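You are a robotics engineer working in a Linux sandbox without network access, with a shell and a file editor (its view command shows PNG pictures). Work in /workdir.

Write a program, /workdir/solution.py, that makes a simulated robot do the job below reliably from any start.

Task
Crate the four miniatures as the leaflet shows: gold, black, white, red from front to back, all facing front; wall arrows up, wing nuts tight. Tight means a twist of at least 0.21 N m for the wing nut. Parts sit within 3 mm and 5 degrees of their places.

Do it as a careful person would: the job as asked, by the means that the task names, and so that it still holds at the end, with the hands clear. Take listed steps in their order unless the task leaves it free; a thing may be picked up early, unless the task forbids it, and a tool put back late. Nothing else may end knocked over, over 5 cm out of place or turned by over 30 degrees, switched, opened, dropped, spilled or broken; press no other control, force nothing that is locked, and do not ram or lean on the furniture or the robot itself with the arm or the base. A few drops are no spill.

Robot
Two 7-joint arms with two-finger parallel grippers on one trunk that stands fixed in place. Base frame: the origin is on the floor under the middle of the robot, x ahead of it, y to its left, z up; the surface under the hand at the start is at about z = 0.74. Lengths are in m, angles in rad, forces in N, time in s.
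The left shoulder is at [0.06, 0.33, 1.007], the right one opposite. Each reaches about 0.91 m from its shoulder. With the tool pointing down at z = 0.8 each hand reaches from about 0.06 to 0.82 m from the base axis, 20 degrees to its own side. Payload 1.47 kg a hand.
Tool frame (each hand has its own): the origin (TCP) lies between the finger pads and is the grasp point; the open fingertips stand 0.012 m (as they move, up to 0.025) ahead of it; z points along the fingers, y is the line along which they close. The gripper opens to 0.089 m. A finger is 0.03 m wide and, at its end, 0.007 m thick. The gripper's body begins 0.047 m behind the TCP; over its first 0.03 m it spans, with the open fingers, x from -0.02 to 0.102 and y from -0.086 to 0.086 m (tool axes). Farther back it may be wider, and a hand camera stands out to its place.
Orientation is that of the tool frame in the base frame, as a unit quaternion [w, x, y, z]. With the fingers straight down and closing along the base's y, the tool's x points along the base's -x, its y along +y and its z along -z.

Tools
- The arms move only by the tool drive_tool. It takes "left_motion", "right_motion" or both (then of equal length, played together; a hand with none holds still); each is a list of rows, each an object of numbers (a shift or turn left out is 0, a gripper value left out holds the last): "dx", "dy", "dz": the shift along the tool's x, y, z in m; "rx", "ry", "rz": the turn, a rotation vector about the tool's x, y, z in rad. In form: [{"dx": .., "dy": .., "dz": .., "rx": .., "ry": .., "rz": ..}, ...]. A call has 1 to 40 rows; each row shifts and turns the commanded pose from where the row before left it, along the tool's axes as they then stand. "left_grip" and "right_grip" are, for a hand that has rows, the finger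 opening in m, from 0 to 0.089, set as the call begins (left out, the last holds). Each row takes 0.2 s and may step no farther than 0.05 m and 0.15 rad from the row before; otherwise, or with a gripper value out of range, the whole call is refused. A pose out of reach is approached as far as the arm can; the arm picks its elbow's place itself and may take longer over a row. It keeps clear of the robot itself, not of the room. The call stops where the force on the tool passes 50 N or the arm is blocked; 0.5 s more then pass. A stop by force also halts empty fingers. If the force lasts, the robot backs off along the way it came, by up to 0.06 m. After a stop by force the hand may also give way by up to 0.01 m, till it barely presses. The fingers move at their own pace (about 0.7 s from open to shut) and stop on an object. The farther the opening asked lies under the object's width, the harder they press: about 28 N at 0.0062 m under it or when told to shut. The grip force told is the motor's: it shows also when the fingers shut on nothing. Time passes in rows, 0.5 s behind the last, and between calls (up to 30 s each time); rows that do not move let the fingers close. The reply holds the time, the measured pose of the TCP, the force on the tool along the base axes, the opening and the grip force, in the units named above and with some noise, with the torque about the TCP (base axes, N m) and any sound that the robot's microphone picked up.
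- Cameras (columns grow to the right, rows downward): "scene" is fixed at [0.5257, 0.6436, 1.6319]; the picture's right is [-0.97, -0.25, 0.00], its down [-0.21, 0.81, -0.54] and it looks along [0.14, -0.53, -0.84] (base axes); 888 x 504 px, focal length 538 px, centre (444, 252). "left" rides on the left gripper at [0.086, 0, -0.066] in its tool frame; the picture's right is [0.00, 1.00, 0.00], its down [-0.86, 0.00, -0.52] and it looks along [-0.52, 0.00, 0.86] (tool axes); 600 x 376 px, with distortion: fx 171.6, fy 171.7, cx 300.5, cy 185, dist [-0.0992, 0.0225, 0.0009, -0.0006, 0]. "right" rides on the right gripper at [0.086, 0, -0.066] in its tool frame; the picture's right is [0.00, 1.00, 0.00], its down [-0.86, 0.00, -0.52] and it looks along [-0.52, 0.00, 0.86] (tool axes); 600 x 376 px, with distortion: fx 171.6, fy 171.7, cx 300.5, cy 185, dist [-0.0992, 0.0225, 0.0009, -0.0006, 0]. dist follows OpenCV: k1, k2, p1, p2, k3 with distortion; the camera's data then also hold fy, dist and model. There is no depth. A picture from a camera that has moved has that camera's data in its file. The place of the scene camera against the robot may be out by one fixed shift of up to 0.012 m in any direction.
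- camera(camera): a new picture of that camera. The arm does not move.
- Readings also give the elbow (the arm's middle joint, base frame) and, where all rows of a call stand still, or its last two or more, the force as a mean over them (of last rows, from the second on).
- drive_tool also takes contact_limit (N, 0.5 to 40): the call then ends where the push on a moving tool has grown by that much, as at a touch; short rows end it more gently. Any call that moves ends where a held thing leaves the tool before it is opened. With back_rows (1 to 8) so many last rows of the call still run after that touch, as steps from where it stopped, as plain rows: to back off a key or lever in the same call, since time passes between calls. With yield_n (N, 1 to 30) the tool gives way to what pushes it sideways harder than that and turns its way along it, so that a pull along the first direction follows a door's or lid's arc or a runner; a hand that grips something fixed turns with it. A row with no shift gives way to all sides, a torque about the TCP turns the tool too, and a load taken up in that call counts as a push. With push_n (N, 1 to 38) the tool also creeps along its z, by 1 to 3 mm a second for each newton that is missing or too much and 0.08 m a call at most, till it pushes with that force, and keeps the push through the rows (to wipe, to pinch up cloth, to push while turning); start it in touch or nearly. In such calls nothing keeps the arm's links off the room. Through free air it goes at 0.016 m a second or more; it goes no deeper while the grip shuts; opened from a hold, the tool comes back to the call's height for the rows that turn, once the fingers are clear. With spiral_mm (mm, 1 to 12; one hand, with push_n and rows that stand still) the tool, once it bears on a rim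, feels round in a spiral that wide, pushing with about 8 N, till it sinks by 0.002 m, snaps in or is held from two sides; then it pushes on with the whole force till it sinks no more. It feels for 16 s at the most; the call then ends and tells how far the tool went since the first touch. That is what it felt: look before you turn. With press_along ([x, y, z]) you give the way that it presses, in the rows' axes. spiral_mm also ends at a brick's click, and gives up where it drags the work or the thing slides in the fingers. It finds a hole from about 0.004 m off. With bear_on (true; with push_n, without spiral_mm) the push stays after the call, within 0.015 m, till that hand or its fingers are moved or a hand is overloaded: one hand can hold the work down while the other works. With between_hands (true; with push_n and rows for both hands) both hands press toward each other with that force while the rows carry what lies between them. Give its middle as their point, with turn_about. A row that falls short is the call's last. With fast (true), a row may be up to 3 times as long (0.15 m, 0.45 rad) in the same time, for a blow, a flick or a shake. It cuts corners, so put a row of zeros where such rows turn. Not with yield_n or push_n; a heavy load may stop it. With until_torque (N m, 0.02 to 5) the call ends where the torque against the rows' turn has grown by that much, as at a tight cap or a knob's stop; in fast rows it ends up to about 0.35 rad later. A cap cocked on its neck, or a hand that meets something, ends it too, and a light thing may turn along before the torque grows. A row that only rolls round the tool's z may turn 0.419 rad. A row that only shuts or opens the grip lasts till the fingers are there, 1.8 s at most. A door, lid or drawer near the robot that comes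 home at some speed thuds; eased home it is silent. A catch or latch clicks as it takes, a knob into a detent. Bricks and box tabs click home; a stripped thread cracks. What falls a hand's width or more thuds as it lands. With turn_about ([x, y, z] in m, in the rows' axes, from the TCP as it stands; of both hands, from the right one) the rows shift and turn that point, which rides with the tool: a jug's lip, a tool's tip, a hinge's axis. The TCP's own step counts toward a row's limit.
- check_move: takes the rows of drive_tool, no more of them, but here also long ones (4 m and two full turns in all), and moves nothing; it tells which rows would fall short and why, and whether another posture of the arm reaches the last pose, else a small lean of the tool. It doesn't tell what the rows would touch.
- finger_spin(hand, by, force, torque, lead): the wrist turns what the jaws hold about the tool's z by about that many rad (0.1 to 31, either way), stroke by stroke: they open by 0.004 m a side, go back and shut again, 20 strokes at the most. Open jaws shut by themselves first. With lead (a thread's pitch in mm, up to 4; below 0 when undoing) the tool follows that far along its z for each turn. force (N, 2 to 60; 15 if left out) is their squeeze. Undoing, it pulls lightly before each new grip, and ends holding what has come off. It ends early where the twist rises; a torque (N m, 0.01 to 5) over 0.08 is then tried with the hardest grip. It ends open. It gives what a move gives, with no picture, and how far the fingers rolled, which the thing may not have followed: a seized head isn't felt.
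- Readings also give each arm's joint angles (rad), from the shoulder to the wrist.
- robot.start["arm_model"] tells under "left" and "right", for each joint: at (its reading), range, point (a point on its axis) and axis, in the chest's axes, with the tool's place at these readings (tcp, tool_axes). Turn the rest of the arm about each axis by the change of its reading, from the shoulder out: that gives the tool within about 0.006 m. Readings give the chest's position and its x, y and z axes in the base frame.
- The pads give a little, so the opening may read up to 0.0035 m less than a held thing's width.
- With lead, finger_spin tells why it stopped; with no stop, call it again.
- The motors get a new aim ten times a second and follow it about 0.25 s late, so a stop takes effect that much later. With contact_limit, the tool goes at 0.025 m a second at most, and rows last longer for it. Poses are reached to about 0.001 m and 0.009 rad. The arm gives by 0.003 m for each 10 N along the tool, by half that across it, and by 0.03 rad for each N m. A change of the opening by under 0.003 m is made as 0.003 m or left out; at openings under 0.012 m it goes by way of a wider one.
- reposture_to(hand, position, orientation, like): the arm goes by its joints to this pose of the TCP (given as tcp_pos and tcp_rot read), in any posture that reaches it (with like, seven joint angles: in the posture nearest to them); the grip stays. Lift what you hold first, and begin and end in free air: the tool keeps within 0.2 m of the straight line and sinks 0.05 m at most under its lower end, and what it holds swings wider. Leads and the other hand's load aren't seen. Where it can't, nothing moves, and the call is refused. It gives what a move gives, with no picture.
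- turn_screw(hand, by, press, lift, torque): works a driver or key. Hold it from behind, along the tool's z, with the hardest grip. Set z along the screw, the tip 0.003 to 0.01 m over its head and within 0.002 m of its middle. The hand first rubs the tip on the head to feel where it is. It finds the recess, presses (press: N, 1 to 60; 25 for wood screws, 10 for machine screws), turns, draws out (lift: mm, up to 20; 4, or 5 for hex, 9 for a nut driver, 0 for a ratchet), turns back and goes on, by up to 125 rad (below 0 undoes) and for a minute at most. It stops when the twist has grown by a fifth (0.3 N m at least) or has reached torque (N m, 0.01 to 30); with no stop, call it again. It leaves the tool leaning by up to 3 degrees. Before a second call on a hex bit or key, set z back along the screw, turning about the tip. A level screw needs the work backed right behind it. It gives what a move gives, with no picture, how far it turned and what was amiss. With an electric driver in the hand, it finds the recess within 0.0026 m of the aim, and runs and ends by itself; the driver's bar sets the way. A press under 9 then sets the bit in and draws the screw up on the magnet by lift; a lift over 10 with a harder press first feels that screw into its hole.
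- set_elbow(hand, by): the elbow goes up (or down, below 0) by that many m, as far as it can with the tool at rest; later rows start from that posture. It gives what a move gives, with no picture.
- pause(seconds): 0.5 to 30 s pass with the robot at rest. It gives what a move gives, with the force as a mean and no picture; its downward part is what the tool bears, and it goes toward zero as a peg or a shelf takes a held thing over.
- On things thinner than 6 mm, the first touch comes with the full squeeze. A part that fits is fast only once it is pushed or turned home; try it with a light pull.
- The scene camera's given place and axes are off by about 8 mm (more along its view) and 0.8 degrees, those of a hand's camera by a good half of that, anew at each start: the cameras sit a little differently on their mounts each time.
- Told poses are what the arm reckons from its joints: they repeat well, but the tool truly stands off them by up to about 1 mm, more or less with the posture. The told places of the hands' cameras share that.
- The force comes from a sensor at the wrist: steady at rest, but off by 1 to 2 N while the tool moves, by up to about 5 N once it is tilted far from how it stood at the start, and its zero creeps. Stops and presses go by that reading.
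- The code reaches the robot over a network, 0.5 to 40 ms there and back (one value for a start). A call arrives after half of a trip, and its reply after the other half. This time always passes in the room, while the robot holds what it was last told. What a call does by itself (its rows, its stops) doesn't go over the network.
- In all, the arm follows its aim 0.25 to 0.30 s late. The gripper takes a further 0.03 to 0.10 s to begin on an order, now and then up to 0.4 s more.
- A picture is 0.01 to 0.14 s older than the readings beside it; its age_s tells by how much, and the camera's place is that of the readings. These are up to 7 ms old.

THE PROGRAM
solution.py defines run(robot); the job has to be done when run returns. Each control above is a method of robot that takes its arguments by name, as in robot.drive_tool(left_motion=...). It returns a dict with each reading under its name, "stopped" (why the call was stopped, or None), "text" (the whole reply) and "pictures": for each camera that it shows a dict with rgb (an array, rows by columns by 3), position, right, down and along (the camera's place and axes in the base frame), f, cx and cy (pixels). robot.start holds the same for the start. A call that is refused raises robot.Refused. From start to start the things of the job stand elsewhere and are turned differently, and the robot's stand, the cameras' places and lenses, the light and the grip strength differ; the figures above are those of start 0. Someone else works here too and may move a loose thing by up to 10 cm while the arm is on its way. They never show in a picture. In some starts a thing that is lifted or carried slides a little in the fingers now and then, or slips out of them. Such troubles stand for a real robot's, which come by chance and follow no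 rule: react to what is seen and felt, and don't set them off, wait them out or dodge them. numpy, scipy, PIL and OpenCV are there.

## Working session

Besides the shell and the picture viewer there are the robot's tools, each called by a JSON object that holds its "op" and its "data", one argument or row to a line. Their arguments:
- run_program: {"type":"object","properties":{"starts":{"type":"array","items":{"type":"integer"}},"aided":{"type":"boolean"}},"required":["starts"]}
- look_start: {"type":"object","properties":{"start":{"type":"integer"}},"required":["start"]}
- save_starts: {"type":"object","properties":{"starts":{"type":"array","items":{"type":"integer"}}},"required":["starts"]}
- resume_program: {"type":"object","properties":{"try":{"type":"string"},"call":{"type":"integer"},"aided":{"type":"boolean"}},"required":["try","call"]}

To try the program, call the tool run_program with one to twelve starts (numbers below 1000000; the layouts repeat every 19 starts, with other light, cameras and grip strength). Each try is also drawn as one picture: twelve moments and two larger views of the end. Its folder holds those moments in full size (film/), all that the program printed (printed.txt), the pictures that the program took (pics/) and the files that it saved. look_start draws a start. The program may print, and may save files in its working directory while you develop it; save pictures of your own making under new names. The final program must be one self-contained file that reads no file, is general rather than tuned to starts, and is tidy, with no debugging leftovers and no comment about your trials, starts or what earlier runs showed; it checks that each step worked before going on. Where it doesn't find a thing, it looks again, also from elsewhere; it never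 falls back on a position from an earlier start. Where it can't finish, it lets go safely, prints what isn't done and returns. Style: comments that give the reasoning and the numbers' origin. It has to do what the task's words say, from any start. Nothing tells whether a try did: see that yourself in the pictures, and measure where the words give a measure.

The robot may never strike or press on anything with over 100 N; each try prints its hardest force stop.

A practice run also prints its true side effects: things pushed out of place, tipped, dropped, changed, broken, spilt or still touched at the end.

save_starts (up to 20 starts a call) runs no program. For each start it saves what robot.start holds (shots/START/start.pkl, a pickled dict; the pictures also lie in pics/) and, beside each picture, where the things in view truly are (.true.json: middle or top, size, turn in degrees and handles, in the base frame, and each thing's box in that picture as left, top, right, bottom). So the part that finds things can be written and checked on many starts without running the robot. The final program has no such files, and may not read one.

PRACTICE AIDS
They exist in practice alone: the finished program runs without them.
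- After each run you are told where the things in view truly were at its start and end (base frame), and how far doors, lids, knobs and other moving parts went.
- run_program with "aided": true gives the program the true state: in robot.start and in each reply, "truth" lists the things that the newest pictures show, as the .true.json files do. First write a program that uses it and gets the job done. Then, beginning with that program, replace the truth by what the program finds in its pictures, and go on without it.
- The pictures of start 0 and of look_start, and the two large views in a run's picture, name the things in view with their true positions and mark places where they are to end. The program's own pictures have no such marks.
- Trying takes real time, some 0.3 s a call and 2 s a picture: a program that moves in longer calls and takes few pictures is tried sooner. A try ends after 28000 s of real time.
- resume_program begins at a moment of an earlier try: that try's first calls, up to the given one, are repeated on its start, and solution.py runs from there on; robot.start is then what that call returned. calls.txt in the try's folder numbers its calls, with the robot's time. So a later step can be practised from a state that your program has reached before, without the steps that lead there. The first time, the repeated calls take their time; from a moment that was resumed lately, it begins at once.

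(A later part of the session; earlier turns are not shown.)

```bash
cd /workdir && cat src/10_geometry.py src/20_shapes.py
```

```text
"""Crates four framed miniatures as the leaflet shows.

Leaflet order: black combs, miniatures, blue combs, walls, lid, battens, wing nuts.

Every part has a small solid model.  The hand cameras are calibrated against the
crate and their own fingers, and a part's pose comes from fitting its model's edges
to the pictures: where it lies, how it sits in the fingers, and where it ended up.
The crate stands loose and slides under about 2 N, so it is measured anew before
each placement and parts are lowered by feel.

Lengths are in m; sizes of parts are written in mm and were measured from rectified
close-ups.  A pose is a 4x4 matrix.
"""
import collections
import copy
import functools
import itertools

import cv2
import numpy as np
from scipy.spatial import ConvexHull
from scipy.spatial.transform import Rotation

MM = 0.001
DEG = np.pi / 180


# ------------------------------------------------------------------ poses

def shift(x=0.0, y=0.0, z=0.0):
    pose = np.eye(4)
    pose[:3, 3] = x, y, z
    return pose


def turn(x=0.0, y=0.0, z=0.0):
    """The pose that turns by this rotation vector."""
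    pose = np.eye(4)
    pose[:3, :3] = cv2.Rodrigues(np.array([x, y, z], float))[0]
    return pose


def nudge(six):
    """Three shifts and a rotation vector as a pose."""
    return shift(*six[:3]) @ turn(*six[3:])


def as_six(pose):
    return np.r_[pose[:3, 3], Rotation.from_matrix(pose[:3, :3]).as_rotvec()]


def inverse(pose):
    back = np.eye(4)
    back[:3, :3] = pose[:3, :3].T
    back[:3, 3] = -pose[:3, 3] @ pose[:3, :3]
    return back


def apply(pose, points):
    return np.asarray(points, float) @ pose[:3, :3].T + pose[:3, 3]


def flat(x, y, z, yaw):
    return shift(x, y, z) @ turn(z=yaw)


def yaw_of(pose):
    return np.arctan2(pose[1, 0], pose[0, 0])


def wrap(angle):
    return (angle + np.pi) % (2 * np.pi) - np.pi


def gap(a, b):
    """Distance and angle between two poses."""
    six = as_six(inverse(a) @ b)
    return np.linalg.norm(six[:3]), np.linalg.norm(six[3:])


def unit(vectors):
    return vectors / np.maximum(np.linalg.norm(vectors, axis=-1, keepdims=True), 1e-12)


# ------------------------------------------------------------------ solid models

class Solid:
    """A convex body: its face planes and its edges with the two faces that meet there."""

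    def __init__(self, corners_mm, smooth=False, drawn=True):
        self.corners = np.array(corners_mm, float) * MM
        hull = ConvexHull(self.corners)
        self.planes = np.unique(hull.equations.round(7), axis=0)
        self.edges, self.drawn = [], drawn
        for face, others in enumerate(hull.neighbors):
            for k, other in enumerate(others):
                n1, n2 = hull.equations[face, :3], hull.equations[other, :3]
                if other > face and n1 @ n2 < 0.999:
                    a, b = self.corners[np.delete(hull.simplices[face], k)]
                    # A facet's edge on a round surface shows only as its outline.
                    self.edges.append((a, b, n1, n2, smooth and n1 @ n2 > 0.8))
        # Points along all edges, for finding collisions.
        self.skin = np.vstack([np.linspace(a, b, 2 + int(min(np.linalg.norm(b - a) / (5 * MM), 60)))
                               for a, b, *_ in self.edges[::3 if smooth else 1]])


def box(xs, ys, zs, **options):
    return Solid(list(itertools.product(xs, ys, zs)), **options)


def slab(outline_xz, ys, **options):
    return Solid([(x, y, z) for x, z in outline_xz for y in ys], **options)


def rod(x, y, radius, zs):
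    angles = np.arange(20) * np.pi / 10
    return Solid([(x + radius * np.cos(a), y + radius * np.sin(a), z) for a in angles for z in zs],
                 smooth=True)


def ring(x, y, z, radius, up=1):
    """The rim of a hole in a level face, as edges."""
    rim = [np.array([x + radius * np.cos(a), y + radius * np.sin(a), z]) * MM
           for a in np.arange(13) * np.pi / 6]
    normal = np.array([0.0, 0.0, up])
    return [(a, b, normal, normal, False) for a, b in zip(rim, rim[1:])]


def line(a, b, normal):
    """A border between two colours on a flat face, as an edge."""
    normal = np.array(normal, float)
    return [(np.array(a) * MM, np.array(b) * MM, normal, normal, False)]


class Shape:
    """Solids and marks, with points sampled along all edges that can show."""

    def __init__(self, solids, marks=(), spacing=3.0):
        self.solids = solids
        most = max(len(s.planes) for s in solids)
        self.planes = np.array([np.pad(s.planes, ((0, most - len(s.planes)), (0, 0)), "edge")
                                for s in solids])
        self.low = np.array([s.corners.min(0) for s in solids])
        self.high = np.array([s.corners.max(0) for s in solids])
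        self.corners = np.vstack([s.corners for s in solids])
        self.skin = np.vstack([s.skin for s in solids])
        self.bounds = np.array([self.low.min(0), self.high.max(0)])
        edges, rows = [e for s in solids if s.drawn for e in s.edges] + list(marks), []
        for number, (a, b, n1, n2, outline) in enumerate(edges):
            count = int(np.ceil(np.linalg.norm(b - a) / (spacing * MM)))
            rows += [np.r_[a + (b - a) * (i + 0.5) / count, unit(b - a), n1, n2, outline, number]
                     for i in range(count)]
        rows = np.array(rows).reshape(-1, 14)
        # Where solids join, an edge is left only if they don't continue each other's faces:
        # of the three free quadrants round it, none or two are filled.
        points, n1, n2 = rows[:, :3], rows[:, 6:9], rows[:, 9:12]
        out, side = unit(n1 + n2) * 0.2 * MM, unit(n1 - n2) * 0.2 * MM
        filled = [self.clearance(points + d, MM) < 0 for d in (side - 0.3 * out, -side - 0.3 * out, out)]
        rows = rows[(np.sum(filled, axis=0) % 2 == 0) | (np.abs(n1 - n2).sum(1) == 0)]
        self.points, self.along, self.n1, self.n2 = (rows[:, k:k + 3] for k in (0, 3, 6, 9))
        self.outline_only, self.edge = rows[:, 12] > 0, rows[:, 13].astype(int)

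    def clearance(self, points, far=0.1):
        """At least how far each point lies outside (below 0: inside), up to far."""
        found = np.full(len(points), far)
        near = np.nonzero(np.maximum(self.bounds[0] - points, points - self.bounds[1]).max(1) < far)[0]
        apart = np.maximum(self.low - points[near, None], points[near, None] - self.high)
        point, solid = np.nonzero(apart.max(2) < far)
        planes = self.planes[solid]
        over = (np.einsum("npk,nk->np", planes[..., :3], points[near[point]]) + planes[..., 3]).max(1, initial=-1)
        boxed = np.linalg.norm(apart[point, solid].clip(0), axis=1)
        np.minimum.at(found, near[point], np.where(boxed > 0, np.maximum(over, boxed), over))
        return found

    def hides(self, eye, points, margin=-0.1 * MM):
        """Which of the points are hidden from the eye (both in the shape's own frame)."""
        rays = points - eye
        rays[np.abs(rays) < 1e-9] = 1e-9
        near = (self.low - abs(margin) - eye)[None] / rays[:, None]
        far = (self.high + abs(margin) - eye)[None] / rays[:, None]
        point, solid = np.nonzero(np.minimum(near, far).max(2).clip(0) < np.maximum(near, far).min(2).clip(None, 1))
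        planes = self.planes[solid]
        start = planes[..., :3] @ eye + planes[..., 3] - margin
        slope = np.einsum("npk,nk->np", planes[..., :3], rays[point])
        cross = -start / np.where(np.abs(slope) < 1e-12, 1e-12, slope)
        enter = np.where(slope <= -1e-12, cross, 0).max(1, initial=0)
        leave = np.where(slope > -1e-12, cross, 1).min(1, initial=1)
        hidden = np.zeros(len(points), bool)
        hidden[point[enter < leave]] = True
        return hidden


SIDES = (-1, 1)
CORNERS = list(itertools.product(SIDES, SIDES))

# Heights over the crate's feet, and places from its middle (mm); x runs front to back.
FLOOR, POST_TOP, STUD_TOP = 22.0, 134.0, 163.5
CHANNEL, GROOVE, STUD = 40.0, 76.5, 80.5
SLOTS = (-48.0, -16.0, 16.0, 48.0)
COMB_BACK, FRAME_HEIGHT, LID_THICK, BATTEN_THICK = 10.0, 90.0, 5.0, 12.0
NUT_BODY = 8.0


def crate_shape():
    solids = [box((-88, 88), (-88, 88), (12, FLOOR))]
    posts = (FLOOR, POST_TOP)
    for sx, sy in CORNERS:
        solids += [box((58 * sx, 88 * sx), (58 * sy, 88 * sy), (0, 12)),
                   box((73.6 * sx, 88 * sx), (73.6 * sy, 88 * sy), posts),
                   box((68 * sx, 73.6 * sx), (79.6 * sy, 88 * sy), posts),
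                   box((79.6 * sx, 88 * sx), (68 * sy, 73.6 * sy), posts),
                   box((68 * sx, 73.4 * sx), (68 * sy, 73.4 * sy), posts),
                   rod(STUD * sx, STUD * sy, 3, (POST_TOP, STUD_TOP - 0.5)),
                   box((-60, 60), (CHANNEL * sy + 14.4 * sx, CHANNEL * sy + 19.4 * sx), (FLOOR, FLOOR + 5)),
                   box((67.5 * sx, 72.5 * sx), (CHANNEL * sy - 13, CHANNEL * sy + 13), (FLOOR, FLOOR + 5))]
    return Shape(solids)


@functools.lru_cache(maxsize=None)
def comb_shape(kind, width=26):
    """A back with five teeth whose tips are chamfered by 2 mm toward the slots.
    It is of foam, and in a grip it narrows to the jaws' opening over its whole length."""
    def level(z):
        return z if kind == "black comb" else height - z

    height, ys = (26 if kind == "black comb" else 24), (-width / 2, width / 2)
    solids = [box((-66, 66), ys, (level(0), level(COMB_BACK)))]
    for middle in (-64, -32, 0, 32, 64):
        outline = [(np.clip(middle + side * half, -66, 66), level(z)) for side in SIDES
                   for half, z in ((9, COMB_BACK), (9, height - 3), (7, height))]
        solids.append(slab(outline, ys))
    return Shape(solids)


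def frame_shape():
    """The picture faces -y.  On that side the moulding is rounded off; the back has a brown panel."""
    panel = [(-53, 6.6, 14), (53, 6.6, 14), (53, 6.6, 76), (-53, 6.6, 76)]
    return Shape([box((-66, 66), (-5.6, 6.6), (0, FRAME_HEIGHT)), box((-62, 62), (-6.5, -5.6), (4, 86), drawn=False)],
                 [e for k in range(4) for e in line(panel[k - 1], panel[k], (0, 1, 0))])


def lid_shape():
    holes = [e for sx, sy in CORNERS for e in ring(STUD * sx, STUD * sy, LID_THICK, 4)]
    return Shape([box((-89, 89), (-89, 89), (0, LID_THICK)), box((-44, 44), (-10, 10), (LID_THICK, 28))], holes)


def batten_shape():
    holes = [e for side in SIDES for e in ring(STUD * side, 0, BATTEN_THICK, 3.8)]
    return Shape([box((-90, 90), (-9, 9), (0, BATTEN_THICK))], holes)


def nut_shape():
    wing = [(5.5, 1), (14.5, 7), (16, 16), (14.5, 18), (10, 18), (5, 8)]
    wings = [slab([(x * side, z) for x, z in wing], (-1.25, 1.25)) for side in SIDES]
    return Shape([rod(0, 0, 6.5, (0, NUT_BODY))] + wings, ring(0, 0, NUT_BODY, 3.2) + ring(0, 0, 0, 3.2, -1),
                 spacing=1.5)


# The board's frame lies in the middle of its green mat; the racks are pairs of cleats on it.
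MAT, BOARD_RIM, BOARD_THICK = (156.7, 422.0), 8.0, 9.0
RACK_X, FRAME_RACK_Y, WALL_RACK_Y = (-120.0, -40.0, 40.0, 120.0), 185.0, 350.0


def board_shape():
    x1, y1 = np.add(MAT, BOARD_RIM)
    solids = [box((-x1, x1), (-y1, y1), (-BOARD_THICK, 0), drawn=False)]
    for x, side in itertools.product(RACK_X, SIDES):
        solids += [box((x + 7 * side, x + 15 * side), (FRAME_RACK_Y - 40, FRAME_RACK_Y + 40), (0, 13)),
                   box((x + 3 * side, x + 11 * side), (WALL_RACK_Y - 45, WALL_RACK_Y + 45), (0, 19))]
    mat = [(MAT[0] * sx, MAT[1] * sy, 0) for sx, sy in ((-1, -1), (1, -1), (1, 1), (-1, 1))]
    return Shape(solids, [e for k in range(4) for e in line(mat[k - 1], mat[k], (0, 0, 1))], spacing=5.0)


# Each part's frame: origin under its middle, x along its length, y across the grip, z up.
SHAPES = {
    "board": board_shape(),
    "crate": crate_shape(),
    "black comb": comb_shape("black comb"),
    "blue comb": comb_shape("blue comb"),
    "miniature": frame_shape(),
    "wall": Shape([box((-73, 73), (-2.5, 2.5), (0, 112))]),
    "lid": lid_shape(),
    "batten": batten_shape(),
    "nut": nut_shape(),
}


def tip_reach(opening):
    """How far the fingertips stand ahead of the TCP: they swing on 55 mm links,
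    which gives the stated 12 mm when open and 25 mm when nearly shut."""
    return np.sqrt(0.055 ** 2 - (opening / 2 - 0.009) ** 2) - 0.030


@functools.lru_cache(maxsize=None)
def gripper_at(half, tip, camera):
    solids = [Solid([(x * sx, y * sy, z) for sx, sy in CORNERS
                     for x, y, z in ((24, 52, -45), (40, 52, -160))], drawn=False)]
    if camera:      # with its stalk, and the block on the other side
        solids += [slab(((75, -72), (96, -60), (108, -81), (87, -94)), (-13, 13), drawn=False),
                   slab(((30, -125), (30, -108), (75, -76), (80, -88)), (-5, 5), drawn=False),
                   box((-56, -25), (-22, 22), (-120, -78), drawn=False)]
    for side in SIDES:
        def out(*ys):
            return [side * (half + y) for y in ys]

        knuckle = (list(itertools.product((-16, 16), out(1, 16), (tip - 38, tip - 58)))
                   + list(itertools.product((-9, 9), out(max(42, 54 - half)), (tip - 64, tip - 84)))
                   + list(itertools.product((-16, 16), (side * 15, side * 35), (-50,))))
        solids += [box((-15, 15), out(0, 7), (tip - 38, tip)),
                   box((-12, 12), out(7, 13), (tip - 38, tip - 12), drawn=False),
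                   Solid(knuckle, drawn=False)]
    return Shape(solids, spacing=2.0)


def gripper_shape(opening, camera=True):
    """The gripper in the tool's frame; only the pads' edges are sharp enough to fit."""
    opening = round(max(opening, 0.0) * 4000) / 4000
    return gripper_at(opening / 2 / MM, tip_reach(opening) / MM, camera)
```

```bash
cd /workdir && cat src/80_pack.py
```

```text
# ------------------------------------------------------------------ handling parts

# A wall is let go this far (mm) over the floor and slides home in its grooves;
# any lower, the opening finger would shove the miniatures.
WALL_DROP = 9.0
# How far over the place of its release each kind of part first meets what guides it, in mm.
ENTRY = {"black comb": 5, "miniature": 16, "blue comb": 14, "wall": POST_TOP - FLOOR - WALL_DROP,
         "lid": STUD_TOP - POST_TOP, "batten": STUD_TOP - POST_TOP - LID_THICK,
         "nut": STUD_TOP - POST_TOP - LID_THICK - BATTEN_THICK}
# How far a fit may move the crate between two looks, a part in its seat, one in the fingers,
# and the camera of the watching arm, which truly stands up to 1 mm off its readings.
NUDGED = (0.003, 0.003, 0.001, 0.002, 0.002, 0.02)
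SEATED = (0.002, 0.002, 0.002, 0.02, 0.02, 0.02)
GRIPPED = np.array((0.003, 0.0002, 0.003, 0.003, 0.04, 0.003))      # in the tool's axes
ASKEW = (0.001, 0.001, 0.001, 0.004, 0.004, 0.004)
# Aims (mm) for a part that catches on the rim of its seat; the errors of sight stay under 1.5 mm.
FEELS = [(0, 0), (0, 0)] + [(r * np.cos(a), r * np.sin(a)) for r in (0.8, 1.5) for a in np.arange(6) * 2.4 + r]


def gripping(arm, part, hold):
    """Whether the shut jaws stand as wide as the part.  The pads give by 3.5 mm, foam by 9 mm more."""
    give = 0.014 if "comb" in part.kind else 0.004
    return max(hold.width - give, 0.0012) < arm.opening < hold.width + 0.0025


class Handler(Cell):
    """Takes parts up and sets them down."""

    def watch(self, worker, way, point):
        """Brings the idle arm to look on from the side: a hand's own camera sees a flat part
        only edge on, and can't tell how it has swung or slid between the pads."""
        lowest = worker.linkage.solve(way.poses[0], way.angles)
        theirs = np.vstack([worker.hull(angles) for angles in (worker.angles, lowest) if angles is not None])
        postures = self.room.watch_postures(worker.other, point, theirs)
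        ok = any(self.swing(worker.other, angles) for angles in itertools.islice(postures, 4))
        note('   watch', ok, worker.other.pose[:3, 3] - point)

    def observe(self, arm):
        """The working hand's picture, and the other's if it is looking on."""
        views = [arm.look()]
        if not arm.other.parked:
            views.append(arm.other.look())
            views[1].watched, views[1].mount = views[0], copy.copy(views[1].mount)
        return views

    def follow_crate(self, views):
        """Measures the crate anew.  A true fit finds 0.7 to 0.85 of its edges, a false one under 0.6."""
        bed(self.crate, self.board)
        before, tries = self.crate.pose, []
        free = {self.crate: NUDGED, **{v.mount: ASKEW for v in views if v.watched}}
        mounts = [v.mount.pose for v in views]
        for yaw, reaches in [(0, (5, 3, 2))] + [(yaw, (14, 9, 5, 3, 2)) for yaw in (0, 3, -3, 6, -6)]:
            self.crate.pose = before @ turn(z=yaw * DEG)
            self.carry_along()
            for view, view.mount.pose in zip(views, mounts):
                pass
            (support, count), = fit(views, [self.crate], free, self.things, reaches)
            tries.append((support * (count > 60), self.crate.pose, [v.mount.pose for v in views]))
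            if support > 0.65 or count <= 60:
                break
        support, pose, mounts = max(tries, key=lambda t: t[0]) if max(t[0] for t in tries) > 0.5 else (0, before, mounts)
        self.crate.pose = pose
        for view, view.mount.pose in zip(views, mounts):
            pass
        note('   crate', '%.2f %d' % (support, count), len(tries), as_six(inverse(before) @ self.crate.pose) * 1000, 'views', [v.n for v in views])
        self.carry_along()

    def measure(self, part, views):
        """Measures the crate, and against it a part that is held or packed.  False if the part isn't seen."""
        self.follow_crate(views)
        before, slack = part.pose, np.array(SEATED)
        if part.hand:
            # The pads keep it centred and in line with them; it can only slide and swing between them.
            part.pose = nudge(as_six(part.pose @ self.hold.pose) * (1, 0, 1, 0, 1, 0)) @ inverse(self.hold.pose)
            slack = (GRIPPED.reshape(2, 3) @ np.abs(part.pose[:3, :3])).ravel()
        fit(views, [part], {part: slack}, self.things, (8, 5, 3) if part.hand else (4, 2))
        free = {self.crate: np.multiply(NUDGED, 0.5), part: slack / 2, **{v.mount: ASKEW for v in views if v.watched}}
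        support, count = fit(views, [self.crate, part], free, self.things, (2, 2))[1]
        seen = support > 0.45 and count > 30
        part.pose = part.pose if seen else before
        part.seat = None if part.hand else inverse(self.crate.pose) @ part.pose
        note('   ', part.kind, '%.2f %d' % (support, count), as_six(part.pose @ self.hold.pose if part.hand else part.seat) * 1000)
        self.carry_along()
        return seen

    def carry_along(self):
        for part in self.things:
            if part.seat is not None:
                part.pose = self.crate.pose @ part.seat

    def check_hold(self, arm, hold):
        if not gripping(arm, arm.held, hold):
            raise Trouble(f"the {arm.held.kind} is not in the fingers")

    def confirm(self, part, views):
        """Measures a part anew where it lies.  False if it isn't there."""
        if part.seat is not None:
            return self.measure(part, views)
        before = part.pose
        slack = IN_RACK if part.kind in ("miniature", "wall") else slack_at_rest(part, self.board)
        (support, count), = fit(views, [part], {part: slack}, self.things, (8, 5, 3, 2))
        note('   confirm', '%.2f %d' % (support, count), as_six(inverse(before) @ part.pose) * 1000, 'views', [v.n for v in views])
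        if support < 0.35:
            part.pose = before
        return support >= 0.35

    def grasp(self, part, move):
        """Shuts the fingers on a part."""
        arm, hold, way = move.arm, move.hold, move.source
        self.hold = hold
        arm.grip(way.opening)
        self.go(arm, way.angles)
        # A last look from 60 mm up, in case someone has moved the part.
        arm.move(*way.poses[:2:-1])
        if not self.confirm(part, [arm.look()]):
            arm.move(*way.poses[3:])
            raise Trouble(f"the {part.kind} is not where it was")
        tool = part.pose @ hold.pose
        arm.move(shift(z=0.04) @ tool)
        arm.move(shift(z=0.006) @ tool, step=5 * MM, contact_limit=6) and arm.move(tool, step=1.5 * MM, contact_limit=4)
        note('   down', as_six(inverse(tool) @ arm.pose) * 1000, arm.read('contact_force'), arm.reply['stopped'], 'q3 %.2f' % arm.angles[2])
        if arm.pose[2, 3] > tool[2, 3] + 3 * MM:
            arm.move(shift(z=0.04) @ arm.pose, *way.poses[3:])
            raise Trouble(f"the fingers met something at the {part.kind}")
        arm.grip(0)
        note('   shut %.1f' % (arm.opening * 1000), arm.read('contact_force'), arm.read('gripper_force'))
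        if not gripping(arm, part, hold):
            arm.grip(way.opening)
            arm.move(shift(z=0.04) @ arm.pose, *way.poses[3:])
            raise Trouble(f"the fingers missed the {part.kind}")

    def pick(self, part, move):
        arm = move.arm
        self.grasp(part, move)
        arm.held, part.hand, part.pose, part.seat = part, arm.hand, inverse(move.hold.pose), None
        if "comb" in part.kind and move.hold.width == 26 * MM:
            part.shape = comb_shape(part.kind, round(arm.opening / MM + 0.5))
        arm.move(shift(z=0.025) @ arm.aim, step=6 * MM) and arm.move(*move.source.poses[3:], step=0.015)
        self.check_hold(arm, move.hold)

    def release(self, arm, way):
        part = arm.held
        part.pose, part.shape, part.hand, arm.held = arm.pose @ part.pose, SHAPES[part.kind], None, None
        arm.grip(way.opening)
        note('   open', arm.read('contact_force'))
        arm.move(shift(z=0.02) @ arm.aim, step=5 * MM)

    def lower(self, arm, tool, entry, beyond=4 * MM):
        """Lowers the tool by feel to a pose and a little beyond.  Returns how far above the pose it ended.
        A stop takes effect 0.25 s late, so the rows are short wherever a touch is likely."""
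        rest = arm.read("contact_force")
        legs = [(entry - 4 * MM, MM), (3 * MM, 4 * MM)] if entry > 0.01 else []
        legs, eased = legs + [(-beyond, MM)], 0
        while legs and eased < 6:
            height, step = legs[0]
            if arm.move(shift(z=height) @ tool, step=step, contact_limit=4):
                legs.pop(0)
                continue
            aside = (arm.read("contact_force") - rest) * (1, 1, 0)
            note('   stop', (arm.pose[:3, 3] - tool[:3, 3]) * 1000, arm.read('contact_force') - rest)
            if np.linalg.norm(aside) < 1.5:
                break
            # It binds in its guides: give way to that, at the arm's 0.15 mm for each newton and a little more.
            tool, eased = shift(*0.25 * MM * aside) @ tool, eased + 1
        note('   lowered', (arm.pose[:3, 3] - tool[:3, 3]) * 1000, arm.read('contact_force') - rest, 'q3 %.2f' % arm.angles[2])
        return arm.pose[2, 3] - tool[2, 3]

    def set_down(self, part, move):
        """Sets the held part on the mat."""
        arm, way = move.arm, move.target
        self.go(arm, way.angles)
        arm.move(*way.poses[:1:-1])
        self.check_hold(arm, move.hold)
        tool = move.goal @ inverse(part.pose)
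        arm.move(shift(z=8 * MM) @ tool, step=0.01)
        self.lower(arm, tool, 0)
        self.release(arm, way)
        arm.move(*way.poses[2:])

    def allowance(self, kind, seat):
        """The seat, moved as the parts under it have settled within their play."""
        if kind == "miniature":
            (y0, x0), (y1, x1) = sorted(tuple(t.seat[1::-1, 3]) for t in self.parts("black comb", True))
            return shift((x0 + x1) / 2) @ seat @ turn(z=-(x1 - x0) / (y1 - y0))
        if kind == "blue comb":
            tops = [apply(t.seat, [(-seat[1, 3], 0, FRAME_HEIGHT * MM)])[0, 0] for t in self.parts("miniature", True)]
            return shift(np.mean(tops)) @ seat
        return seat

    def insert(self, part, move, seat):
        """Sets the held part into a seat (crate's frame)."""
        arm, way, entry = move.arm, move.target, ENTRY[part.kind] * MM
        self.go(arm, way.angles)
        self.watch(arm, way, apply(move.goal, (0, 0, entry)))
        for attempt, feel in enumerate(FEELS):
            def aim():
                return self.crate.pose @ shift(*np.array(feel) * MM) @ self.allowance(part.kind, seat) @ inverse(part.pose)

            if attempt == 0:
                self.check_hold(arm, move.hold)
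                self.measure(part, self.observe(arm))
            above = [pose for pose in way.poses[::-1] if arm.aim[2, 3] > pose[2, 3] > aim()[2, 3] + entry + 0.03]
            arm.move(*above, shift(z=entry + 8 * MM) @ aim(), step=0.015)
            self.check_hold(arm, move.hold)
            self.measure(part, self.observe(arm))
            tool = arm.centre(shift(z=entry + 3 * MM) @ aim()) @ aim()
            if self.lower(arm, tool, entry, 0 if part.kind == "wall" else 4 * MM) < min(3 * MM, 0.6 * entry):
                break
            arm.move(shift(z=tool[2, 3] + entry + 6 * MM - arm.aim[2, 3]) @ arm.aim, step=8 * MM)
        else:
            raise Trouble(f"the {part.kind} doesn't go in")
        self.release(arm, way)
        arm.move(*way.poses[2:])
        part.seat = inverse(self.crate.pose) @ shift(z=-WALL_DROP * MM * (part.kind == "wall")) @ part.pose
        note('   tries', attempt + 1)
        self.measure(part, self.observe(arm))

    def drag(self, part, offset):
        """Slides the crate over the mat, held by one of its own parts."""
        move = self.room.best_move(part, part.pose, [shift(*offset) @ part.pose])
        if not move:
            raise Trouble("the crate can't be slid")
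        arm = move.arm
        self.grasp(part, move)
        start = arm.pose
        arm.move(shift(*offset) @ arm.aim, step=4 * MM, contact_limit=15)
        note('   dragged', offset, arm.pose[:3, 3] - start[:3, 3], arm.read('contact_force'), arm.read('moment'), arm.opening, arm.reply['stopped'])
        self.crate.pose = shift(*(arm.pose - start)[:2, 3]) @ self.crate.pose
        self.carry_along()
        arm.grip(move.target.opening)
        arm.move(shift(z=0.05) @ arm.aim, step=0.01)
        arm.move(*move.target.poses[3:])
        self.follow_crate([arm.look()])


def seat_at(x, y, z, yaw=0):
    return flat(x * MM, y * MM, z * MM, yaw * DEG)


# The leaflet's steps 2 to 8 as (kind, colour, seat); the front is the robot's side.
LEAFLET = ([("black comb", None, seat_at(0, CHANNEL * side, FLOOR)) for side in (1, -1)]
           + [("miniature", colour, seat_at(x, 0, FLOOR + COMB_BACK, -90))
              for colour, x in zip(("red", "white", "black", "gold"), SLOTS[::-1])]
           + [("blue comb", None, seat_at(0, CHANNEL * side, FLOOR + 2 * COMB_BACK + FRAME_HEIGHT - 24)) for side in (1, -1)]
           + [("wall", None, seat_at(GROOVE * x, GROOVE * y, FLOOR, 90 * x)) for x, y in ((-1, 0), (1, 0), (0, -1), (0, 1))]
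           + [("lid", None, seat_at(0, 0, POST_TOP))]
           + [("batten", None, seat_at(0, STUD * side, POST_TOP + LID_THICK)) for side in (1, -1)]
           + [("nut", None, seat_at(STUD * x, STUD * y, POST_TOP + LID_THICK + BATTEN_THICK))
              for x, y in ((-1, -1), (1, 1), (-1, 1), (1, -1))])


class Packer(Handler):
    def variants(self, kind, seat):
        """The poses that count as the same seat."""
        return [seat @ turn(z=yaw * DEG) for yaw in range(0, 360, {"miniature": 360, "nut": 30}.get(kind, 180))]

    def misplaced(self, part, seat):
        """How far a part's middle is from that of a seat (crate's frame), and the angle between them."""
        middle = shift(*part.shape.bounds.mean(0))
        return gap(self.crate.pose @ seat @ middle, part.pose @ middle)

    def free_spots(self, part, zone):
        """Upright poses on the mat, well clear of all else and of a zone; first those that both arms reach easily."""
        others = [t for t in self.things if t not in (part, self.board) and t.hand is None] + [zone]
        racks = Thing("racks", self.board.pose, Shape([box((-140, 140), (140, 400), (0, 20), drawn=False)]))
        spots = [self.board.pose @ flat(x * MM, y * MM, 0, yaw * DEG)
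                 for x in range(-140, 141, 20) for y in range(-400, 141, 20) for yaw in (0, 90)]
        spots.sort(key=lambda spot: np.hypot(spot[0, 3] - 0.46, 0.5 * (spot[1, 3] + 0.15)))
        for spot in spots:
            skin = apply(spot, part.shape.skin)
            if (np.abs(apply(inverse(self.board.pose), skin)[:, :2]) / MM < MAT).all() and all(
                    t.shape.clearance(apply(inverse(t.pose), skin), 0.03).min() > (0.001 if t is zone else 0.024)
                    for t in others + [racks]):
                yield spot

    def surroundings(self, pull=0.0):
        """The zone round the crate, as it stands and drawn nearer, into which the gripper can't reach down:
        its body is 52 mm wide to each side."""
        reach = 88 + 52
        return Thing("zone", self.crate.pose, Shape([box((-reach - pull / MM, reach), (-reach, reach), (-20, 60), drawn=False)]))

    def set_aside(self, part, zone):
        """Stands a part upright on a free spot, from which it can be taken well."""
        spots = list(itertools.islice(self.free_spots(part, zone), 8))
        goals = [spot @ turn(z=yaw * DEG) for spot in spots for yaw in ((0, 180, 45, 225) if part.kind == "nut" else (0, 180))]
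        move = self.room.best_move(part, part.pose, goals)
        if not move:
            raise Trouble(f"the {part.kind} can't be taken from where it lies")
        note('ASIDE', part.kind, move.arm.hand, 'cost %.1f' % move.hold.cost, 'from', part.middle * 1000, 'to', move.goal[:3, 3] * 1000)
        self.pick(part, move)
        self.set_down(part, move)

    def make_room(self):
        """How much nearer the crate has to come for an upright hand to reach all studs.
        Clears away what is in its path, and what its walls would put out of the gripper's reach."""
        def reached(pull):
            # 60 mm over the stud and 15 mm farther out leave room for the approach.
            studs = apply(shift(0.015 - pull) @ self.crate.pose, [(STUD * x * MM, STUD * y * MM, 0.24) for x, y in CORNERS])
            return all(any(arm.linkage.may_reach(pointing_down(stud, 0)) for arm in self.arms) for stud in studs)

        pull = next(filter(reached, np.arange(0, 0.12, 0.01)), 0.12)
        zone = self.surroundings(pull)
        note('PULL', pull)
        for part in self.parts("batten") + self.parts("nut"):
            if zone.shape.clearance(apply(inverse(zone.pose) @ part.pose, part.shape.skin)).min() < -0.012:
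                self.set_aside(part, zone)
        return pull

    def install(self, kind, colour, seat):
        seats = self.variants(kind, seat)
        raised = shift(z=WALL_DROP * MM * (kind == "wall"))
        for _ in range(3):
            goals = [self.crate.pose @ raised @ s for s in seats]
            parts = [part for part in self.parts(kind) if part.colour == colour]
            for part in parts:
                move = self.room.best_move(part, part.pose, goals)
                if move:
                    break
            if move:
                break
            self.set_aside(parts[0], self.surroundings())
        note('MOVE', kind, colour, move.arm.hand, 'cost %.1f' % move.hold.cost, 'lean %d' % np.degrees(np.arccos(-move.hold.pose[2, 2])), 'open %.3f %.3f' % (move.source.opening, move.target.opening), len(move.source.poses), len(move.target.poses), 'from', part.middle * 1000)
        chosen = inverse(self.crate.pose) @ move.goal
        self.pick(part, move)
        self.insert(part, move, chosen)
        distance, angle = self.misplaced(part, inverse(raised) @ chosen)
        note('   PLACED', part.kind, 'off %.1f mm %.1f deg' % (distance * 1000, angle / DEG), part.middle * 1000)
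```

```bash
cd /workdir && cat src/30_fit.py src/40_arm.py
```

```text
# ------------------------------------------------------------------ fitting models to pictures

class Thing:
    """Something with a pose: a part in the base frame, or fixed to the tool of the hand
    that holds it.  A camera's mount is a thing without a shape."""

    def __init__(self, kind, pose, shape=None):
        self.kind, self.pose, self.hand = kind, pose, None
        self.shape = shape or SHAPES.get(kind)
        self.colour = self.boxed = self.box = None
        self.seat = None        # once it is packed, its pose in the crate's frame

    @property
    def middle(self):
        return apply(self.pose, self.shape.bounds.mean(0))

    @property
    def extent(self):
        """The lowest and highest corner of an upright box round it."""
        if self.boxed is not self.pose:
            corners = apply(self.pose, self.shape.corners)
            self.boxed, self.box = self.pose, (corners.min(0), corners.max(0))
        return self.box


class View:
    """A hand camera's picture, with the tool's pose and the gripper as it then stood."""

    def __init__(self, picture, hand, mount, tool, opening):
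        self.rgb = picture["rgb"].astype(np.float32)
        self.hand, self.mount, self.tool = hand, mount, tool
        self.likely = self.own = None
        self.watched = None     # the other hand's view of the same moment, if this one looks at its work
        self.focal = np.array([picture["f"], picture.get("fy", picture["f"])])
        # The told centre counts from the picture's corner, array indices from a pixel's middle.
        self.centre = np.array([picture["cx"], picture["cy"]]) - 0.5
        self.lens = np.array(picture.get("dist", np.zeros(5)), float)
        # Without the camera's own housing, which would hide everything.
        self.gripper = Thing("gripper", np.eye(4), gripper_shape(opening, camera=False))
        self.gripper.hand = hand

    @property
    def camera(self):
        return self.tool @ self.mount.pose

    def to_camera(self, thing, pose=None):
        pose = thing.pose if pose is None else pose
        if thing.hand == self.hand:
            return inverse(self.mount.pose) @ pose
        return inverse(self.camera) @ (self.watched.tool @ pose if thing.hand else pose)

    def project(self, points):
        """Pixels of points in the camera's frame; those beside or behind it fall far outside."""
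        depth = np.maximum(points[..., 2], 1e-4)
        x, y = (np.clip(points[..., k] / depth, -5, 5) for k in (0, 1))
        k1, k2, p1, p2, k3 = self.lens
        r2 = x * x + y * y
        radial = 1 + r2 * (k1 + r2 * (k2 + r2 * k3))
        bent = np.stack([x * radial + 2 * p1 * x * y + p2 * (r2 + 2 * x * x),
                         y * radial + p1 * (r2 + 2 * y * y) + 2 * p2 * x * y], -1)
        return bent * self.focal + self.centre

    def pixels(self, points):
        """Pixels of points in the base frame."""
        return self.project(apply(inverse(self.camera), points))

    def inside(self, pixels, border=4):
        return ((pixels >= border) & (pixels < np.array(self.rgb.shape[1::-1]) - border)).all(-1)

    def colours(self, pixels, image=None):
        image = self.rgb if image is None else image
        grid = pixels.astype(np.float32).reshape(len(pixels), -1, 2)
        found = cv2.remap(image, grid, None, cv2.INTER_LINEAR, borderMode=cv2.BORDER_REPLICATE)
        return found.reshape(pixels.shape[:-1] + image.shape[2:])

    def hidden(self, points, things, but=None):
        """Which points (camera frame) lie behind a gripper or one of the things."""
        hidden = np.zeros(len(points), bool)
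        for thing in [view.gripper for view in (self, self.watched) if view] + list(things):
            if thing.hand not in (None, self.hand) and not self.watched:
                continue
            back = inverse(self.to_camera(thing))
            # The gripper's model is rough, so it hides a little more than its size.
            margin = 1.5 * MM if thing.kind == "gripper" and thing is not but else -0.1 * MM
            hidden |= thing.shape.hides(back[:3, 3], apply(back, points), margin)
        return hidden

    def outline(self, thing, pose=None, grow=0):
        """A mask of the pixels that a thing covers."""
        mask, seen = np.zeros(self.rgb.shape[:2], np.uint8), self.to_camera(thing, pose)
        for solid in thing.shape.solids:
            points = apply(seen, solid.skin)
            points = points[np.hypot(points[:, 0], points[:, 1]) < 3 * points[:, 2]]
            if len(points) > 2:
                hull = cv2.convexHull(np.int32(self.project(points) * 16))
                cv2.fillConvexPoly(mask, hull, 1, shift=4)
        return cv2.dilate(mask, np.ones((2 * grow + 1,) * 2, np.uint8)) > 0

    def covered(self, things):
        """A mask of the pixels that the gripper or one of the things covers."""
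        if self.own is None:
            self.own = self.outline(self.gripper, grow=5)
        return np.any([self.own] + [self.outline(t, grow=1) for t in things], axis=0)

    def edge_points(self, thing, things):
        """The numbers of the thing's edge points that this picture shows."""
        shape, seen = thing.shape, self.to_camera(thing)
        sight = unit(inverse(seen)[:3, 3] - shape.points)
        f1, f2 = (sight * shape.n1).sum(1), (sight * shape.n2).sum(1)
        points = apply(seen, shape.points)
        shown = np.where(shape.outline_only, f1 * f2 < 0, np.maximum(f1, f2) > 0.05)
        shown &= self.inside(self.project(points)) & (np.abs((sight * shape.along).sum(1)) < 0.995)
        chosen = np.nonzero(shown)[0]
        others = [t for t in things if t is not thing] + [thing] * (thing is not self.gripper)
        return chosen[~self.hidden(points[chosen], others, but=thing)]


class Edges:
    """One thing's edge points in one picture, each with the colour steps found across it."""

    STEP = 0.5      # px between the samples of a profile
    CHOICES = 4     # steps kept for each point

    def __init__(self, view, thing, things, reach):
        self.view, self.thing = view, thing
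        shape, seen = thing.shape, view.to_camera(thing)
        chosen = view.edge_points(thing, things)
        here = view.project(apply(seen, shape.points[chosen]))
        ahead = view.project(apply(seen, shape.points[chosen] + 0.1 * MM * shape.along[chosen]))
        self.chosen, self.points, self.start = chosen, shape.points[chosen], here
        tangent = unit(ahead - here)
        self.normal = tangent[:, ::-1] * (1, -1)
        self.offsets = self.strength = np.zeros((0, self.CHOICES))
        if len(chosen):
            self.search(tangent, reach)

    def search(self, tangent, reach):
        across = np.arange(-reach - 1.5, reach + 1.6, self.STEP)
        grid = (self.start[:, None, None] + across[None, :, None, None] * self.normal[:, None, None]
                + np.array([-1.2, 0, 1.2])[None, None, :, None] * tangent[:, None, None])
        profile = self.view.colours(grid).mean(2)
        # The step over 2 px, as a share of the brightness there: shade then counts like light.
        rise = np.linalg.norm(profile[:, 4:] - profile[:, :-4], axis=2)
        rise += np.linalg.norm(profile[:, 3:-1] - profile[:, 1:-3], axis=2)
        left, mid, right = rise[:, :-2], rise[:, 1:-1], rise[:, 2:]
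        share = np.where((mid > left) & (mid >= right), mid, 0) / (profile[:, 3:-3].sum(2) + 90)
        best = np.argsort(-share, axis=1)[:, :self.CHOICES]
        left, mid, right, share = (np.take_along_axis(a, best, 1) for a in (left, mid, right, share))
        peak = 0.5 * (left - right) / np.minimum(left - 2 * mid + right, -1e-6)
        self.offsets = across[3:-3][best] + self.STEP * peak.clip(-0.5, 0.5)
        # Grain and wood figure give shares of about 0.02, true edges 0.05 to 0.5.
        self.strength = share ** 2 / (share ** 2 + 0.05 ** 2)

    def misfit(self, width):
        """Each point's distance (px) from its likeliest step, that step's weight, and
        how the distance changes as the point moves in the camera's frame."""
        points = apply(self.view.to_camera(self.thing), self.points)
        moved = self.view.project(points[:, None] + np.r_[np.zeros((1, 3)), 1e-5 * np.eye(3)])
        across = ((moved - self.start[:, None]) * self.normal[:, None]).sum(2)
        errors = across[:, :1] - self.offsets
        weights = self.strength / (1 + (errors / width) ** 2) ** 2
        best = weights.argmax(1)[:, None]
        return (np.take_along_axis(errors, best, 1)[:, 0], np.take_along_axis(weights, best, 1)[:, 0],
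                (across[:, 1:] - across[:, :1]) / 1e-5, points)


def fit(views, targets, free, things, reaches=(6, 3, 2)):
    """Moves the free things until the targets' edges lie on the pictures' colour steps.

    free maps each thing that may move to how far it is expected to (three shifts and three
    turns in its own frame; 0 holds one still).  things may hide edges.  reaches are the
    search widths (px) of the rounds.  Returns for each target the share of its shown edge
    points that found a step, and their number."""
    order = list(free)
    slack = np.concatenate([np.array(free[t], float) for t in order]) if order else np.zeros(0)
    loose = slack > 0
    first = [t.pose for t in order]
    for reach in reaches:
        groups = [Edges(view, target, things, reach) for view in views for target in targets
                  if target.kind != "gripper" or target is view.gripper]
        groups = [g for g in groups if len(g.points)]
        for width in np.geomspace(reach, max(reach / 3, 0.8), 5 if order else 0):
            normal = np.diag(1 / slack[loose] ** 2)
            drift = np.concatenate([as_six(inverse(a) @ t.pose) for a, t in zip(first, order)])
            pull = drift[loose] / slack[loose] ** 2
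            for group in groups:
                errors, weights, slope, points = group.misfit(width)
                rates = np.zeros((len(errors), len(slack)))
                for k, thing in enumerate(order):
                    if thing is group.thing:
                        own = slope @ group.view.to_camera(thing)[:3, :3]
                        rates[:, 6 * k:6 * k + 6] = np.c_[own, np.cross(group.points, own)]
                    elif thing is group.view.mount:
                        rates[:, 6 * k:6 * k + 6] = -np.c_[slope, np.cross(points, slope)]
                rates = rates[:, loose]
                normal += rates.T @ (rates * weights[:, None]) / width ** 2
                pull += rates.T @ (errors * weights) / width ** 2
            step = np.zeros(len(slack))
            step[loose] = -np.linalg.solve(normal, pull)
            for k, thing in enumerate(order):
                thing.pose = thing.pose @ nudge(step[6 * k:6 * k + 6])
    support = []
    for target in targets:
        weights = np.concatenate([g.misfit(1.5)[1] for g in groups if g.thing is target] + [[]])
        support.append((weights.sum() / max(len(weights), 1), len(weights)))
    return support


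# ------------------------------------------------------------------ the arms

# The hand camera's place on the tool as the robot tells it; calibration corrects it.
TOLD_MOUNT = shift(0.0864, 0, -0.066) @ turn(-0.426, -0.4256, 1.528)
OPEN = 0.089
ROW_KEYS = ("dx", "dy", "dz", "rx", "ry", "rz")


def pointing_down(point, yaw, lean=0.0):
    """A tool pose with the camera on the side that yaw names; lean lifts that side."""
    return flat(*point, yaw) @ turn(x=np.pi) @ turn(y=lean)


def between(a, b, share):
    """The pose that far along the straight way from a to b."""
    pose = a @ turn(*share * as_six(inverse(a) @ b)[3:])
    pose[:3, 3] = a[:3, 3] + share * (b[:3, 3] - a[:3, 3])
    return pose


class Linkage:
    """An arm's joints, from the robot's own arm model."""

    MOVING = [0, 1, 3, 4, 5, 6]     # the third joint stays at 0, which keeps the elbow upright
    STRAIGHTEST = 0.65              # the elbow is straight at 0.4 rad, and stiff to steer near it

    def __init__(self, start, hand):
        model, chest = start["arm_model"][hand], np.array(start["chest axes"]).T
        self.at, self.range = np.array(model["at"]), np.array(model["range"])
        self.points = np.array(model["point"]) @ chest.T + start["chest position"]
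        self.axes = unit(np.array(model["axis"]) @ chest.T)
        self.tool = np.eye(4)
        self.tool[:3, :3] = Rotation.from_matrix(chest @ np.array(model["tool_axes"]).T).as_matrix()
        self.tool[:3, 3] = chest @ model["tcp"] + start["chest position"]
        self.shoulder = self.points[1]
        # The wrist lies behind the TCP and beside the tool's axis, at most a stretched arm from the shoulder.
        wrist = apply(inverse(self.tool), self.points[5])
        self.behind, self.beside = wrist[2], np.hypot(*wrist[:2])
        self.stretch = np.linalg.norm(self.forward(self.STRAIGHTEST * np.eye(7)[3])[1][5] - self.shoulder)
        self.wrist_up = -np.sign(self.axes[6] @ self.tool[:3, 2])

    def forward(self, angles):
        """The tool's pose, and each joint's place and axis."""
        turned, moved = np.eye(3), np.zeros(3)
        points, axes = np.empty((7, 3)), np.empty((7, 3))
        for k, change in enumerate(angles - self.at):
            points[k], axes[k] = turned @ self.points[k] + moved, turned @ self.axes[k]
            turned = turned @ cv2.Rodrigues(self.axes[k] * change)[0]
            moved = points[k] - turned @ self.points[k]
        pose = np.eye(4)
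        pose[:3, :3], pose[:3, 3] = turned @ self.tool[:3, :3], turned @ self.tool[:3, 3] + moved
        return pose, points, axes

    def bulges(self, angles):
        """Balls (middle, radius) that cover the links; the elbow's motor stands out by 0.125 m."""
        _, points, axes = self.forward(angles)
        balls = [np.r_[points[joint] + share * (points[joint + 1] - points[joint]) + side * aside * axes[axis], radius]
                 for joint, share, axis, aside, radius in ((1, 0.0, 1, 0.03, 0.07), (1, 0.6, 1, 0.02, 0.06),
                                                           (3, 0.0, 3, 0.065, 0.06), (3, 0.35, 3, 0.05, 0.05),
                                                           (3, 0.7, 3, 0.01, 0.05), (5, 0.0, 5, 0.03, 0.052),
                                                           (5, 1.0, 5, 0.0, 0.045))
                 for side in SIDES]
        return np.array(balls + [np.r_[points[6] + up * axes[6] * self.wrist_up, 0.048] for up in (0.05, 0.1)])

    def may_reach(self, pose):
        """A quick test: the tool doesn't point upward, and the wrist is within the stretched arm's length."""
        x, y, z = apply(inverse(pose), self.shoulder)
        return pose[2, 2] < -0.3 and np.hypot(np.hypot(x, y) - self.beside, z - self.behind) < self.stretch

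    def solve(self, pose, near=None):
        """The elbow-up joint angles for a pose, or None where it lies beyond safe reach."""
        if not self.may_reach(pose):
            return None
        if near is None:
            x, y, _ = pose[:3, 3] - 0.2 * pose[:3, 2] - self.shoulder
            bearing, sense = np.arctan2(y, x), np.sign(self.axes[0, 2])
            roll = wrap(bearing - np.arctan2(pose[0, 1], -pose[1, 1]))
            angles = np.array([sense * bearing, 0.2, 0, 1.7, 0, 1.2, sense * roll])
        else:
            angles = near * [1, 1, 0, 1, 1, 1, 1]
        for _ in range(25):
            tool, points, axes = self.forward(angles)
            error = np.r_[pose[:3, 3] - tool[:3, 3], cv2.Rodrigues(pose[:3, :3] @ tool[:3, :3].T)[0].ravel()]
            if np.abs(error).max() < 2e-4:
                angles[6] = wrap(angles[6]) if near is None else angles[6]
                inside = (angles > self.range[:, 0] + 0.08) & (angles < self.range[:, 1] - 0.08)
                # A straight wrist (0 rad) would make its neighbours spin.
                return angles if inside.all() and angles[3] > self.STRAIGHTEST and angles[5] > 0.15 else None
            rates = np.c_[np.cross(axes, tool[:3, 3] - points), axes][self.MOVING].T
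            step = rates.T @ np.linalg.solve(rates @ rates.T + 1e-5 * np.eye(6), error)
            angles[self.MOVING] += step * min(1, 0.4 / np.abs(step).max())
        return None


class Arm:
    """One arm with its gripper and camera."""

    def __init__(self, robot, hand):
        self.robot, self.hand, self.reply = robot, hand, robot.start
        self.linkage = Linkage(robot.start, hand)
        self.mount = Thing("mount", TOLD_MOUNT)
        # The place told with a picture is the finer one; the plain readings lie up to 1 mm off it.
        self.offset = np.zeros(3)
        self.aim = self.pose
        self.held = self.other = None
        # Parked, the hand stands high on its own side, out of the other's way.
        self.side = np.sign(self.linkage.shoulder[1])
        self.park = self.linkage.solve(pointing_down((0.38, 0.36 * self.side, 1.07), max(self.side, 0) * 40 * DEG))
        self.parked, self.parked_hull = False, self.hull(self.park)

    def hull(self, angles):
        """Balls (middle, radius) round the links, the gripper and what it holds."""
        hand = np.array([(0, 0, -0.03, 0.07), (0, 0, -0.11, 0.07), (0.08, 0, -0.08, 0.04)])
        if self.held:
            hand = np.vstack([hand, np.r_[self.held.middle, np.linalg.norm(np.diff(self.held.shape.bounds, axis=0)) / 2]])
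        hand[:, :3] = apply(self.linkage.forward(angles)[0], hand[:, :3])
        return np.vstack([self.linkage.bulges(angles), hand])

    def read(self, name):
        return np.array(self.reply[f"{self.hand}_{name}"], float)

    @property
    def pose(self):
        pose = shift(*self.read("tcp_pos") + self.offset)
        pose[:3, :3] = Rotation.from_quat(np.roll(self.read("tcp_rot"), -1)).as_matrix()
        return pose

    @property
    def angles(self):
        return self.read("joint angles")

    @property
    def opening(self):
        return float(self.read("grip_width"))

    def drive(self, poses, opening=None, **options):
        """Leads the tool through the poses, one a row.  True if nothing stopped it."""
        for first in range(0, len(poses), 40):
            piece = poses[first:first + 40]
            rows = [dict(zip(ROW_KEYS, as_six(inverse(a) @ b).tolist()))
                    for a, b in zip([self.aim] + piece, piece)]
            if opening is not None:
                options[f"{self.hand}_grip"] = float(np.clip(opening, 0, OPEN))
            self.reply = self.robot.drive_tool(**{f"{self.hand}_motion": rows}, **options)
            # Rows count from the last commanded pose, but after a stop from where the tool is.
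            distance, angle = gap(piece[-1], self.pose)
            astray = self.reply["stopped"] or distance > 6 * MM or angle > 3 * DEG
            self.aim = self.pose if astray else piece[-1]
            if astray:
                return False
        return True

    def move(self, *goals, step=0.025, **options):
        """Straight moves, ending with two still rows, which give a steady force reading."""
        poses = [self.aim]
        for goal in goals:
            start = poses[-1]
            distance, angle = gap(start, goal)
            count = int(max(distance / step, angle / 0.1)) + 1
            poses += [between(start, goal, (k + 1) / count) for k in range(count)]
        return self.drive(poses[1:] + [poses[-1]] * 2, **options)

    def centre(self, goal):
        """Brings the tool to a pose as exactly as it goes: the joints settle in steps of about 1 mm,
        but are read finely.  Returns the shift of the aim that this took."""
        extra = np.zeros(3)
        for _ in range(5):
            if not self.move(shift(*extra) @ goal):
                break
            off = goal[:3, 3] - self.pose[:3, 3]
            if np.linalg.norm(off[:2]) < 0.3 * MM:
                break
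            extra = (extra + 0.7 * off).clip(-1.5 * MM, 1.5 * MM)
        return shift(*extra)

    def swing(self, angles):
        """Goes to a posture by its joints.  Rows would let the elbow wander toward the room's wall."""
        goal = self.linkage.forward(angles)[0]
        quaternion = np.roll(Rotation.from_matrix(goal[:3, :3]).as_quat(), 1)
        try:
            self.reply = self.robot.reposture_to(hand=self.hand, position=(goal[:3, 3] - self.offset).tolist(),
                                                 orientation=quaternion.tolist(), like=angles.tolist())
        except self.robot.Refused:
            return False
        arrived = not self.reply["stopped"] and gap(goal, self.pose)[0] < 6 * MM
        self.aim = goal if arrived else self.pose
        return arrived

    def grip(self, opening):
        self.drive([self.aim], opening)

    def look(self):
        return self.view(self.robot.camera(camera=self.hand)["pictures"][self.hand])

    def view(self, picture):
        camera = shift(*picture["position"])
        axes = np.array([picture[k] for k in ("right", "down", "along")]).T
        camera[:3, :3] = Rotation.from_matrix(axes).as_matrix()
        tool = camera @ inverse(TOLD_MOUNT)
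        change = tool[:3, 3] - self.pose[:3, 3]
        self.offset, self.aim = self.offset + change, shift(*change) @ self.aim
        return View(picture, self.hand, self.mount, tool, self.opening)
```

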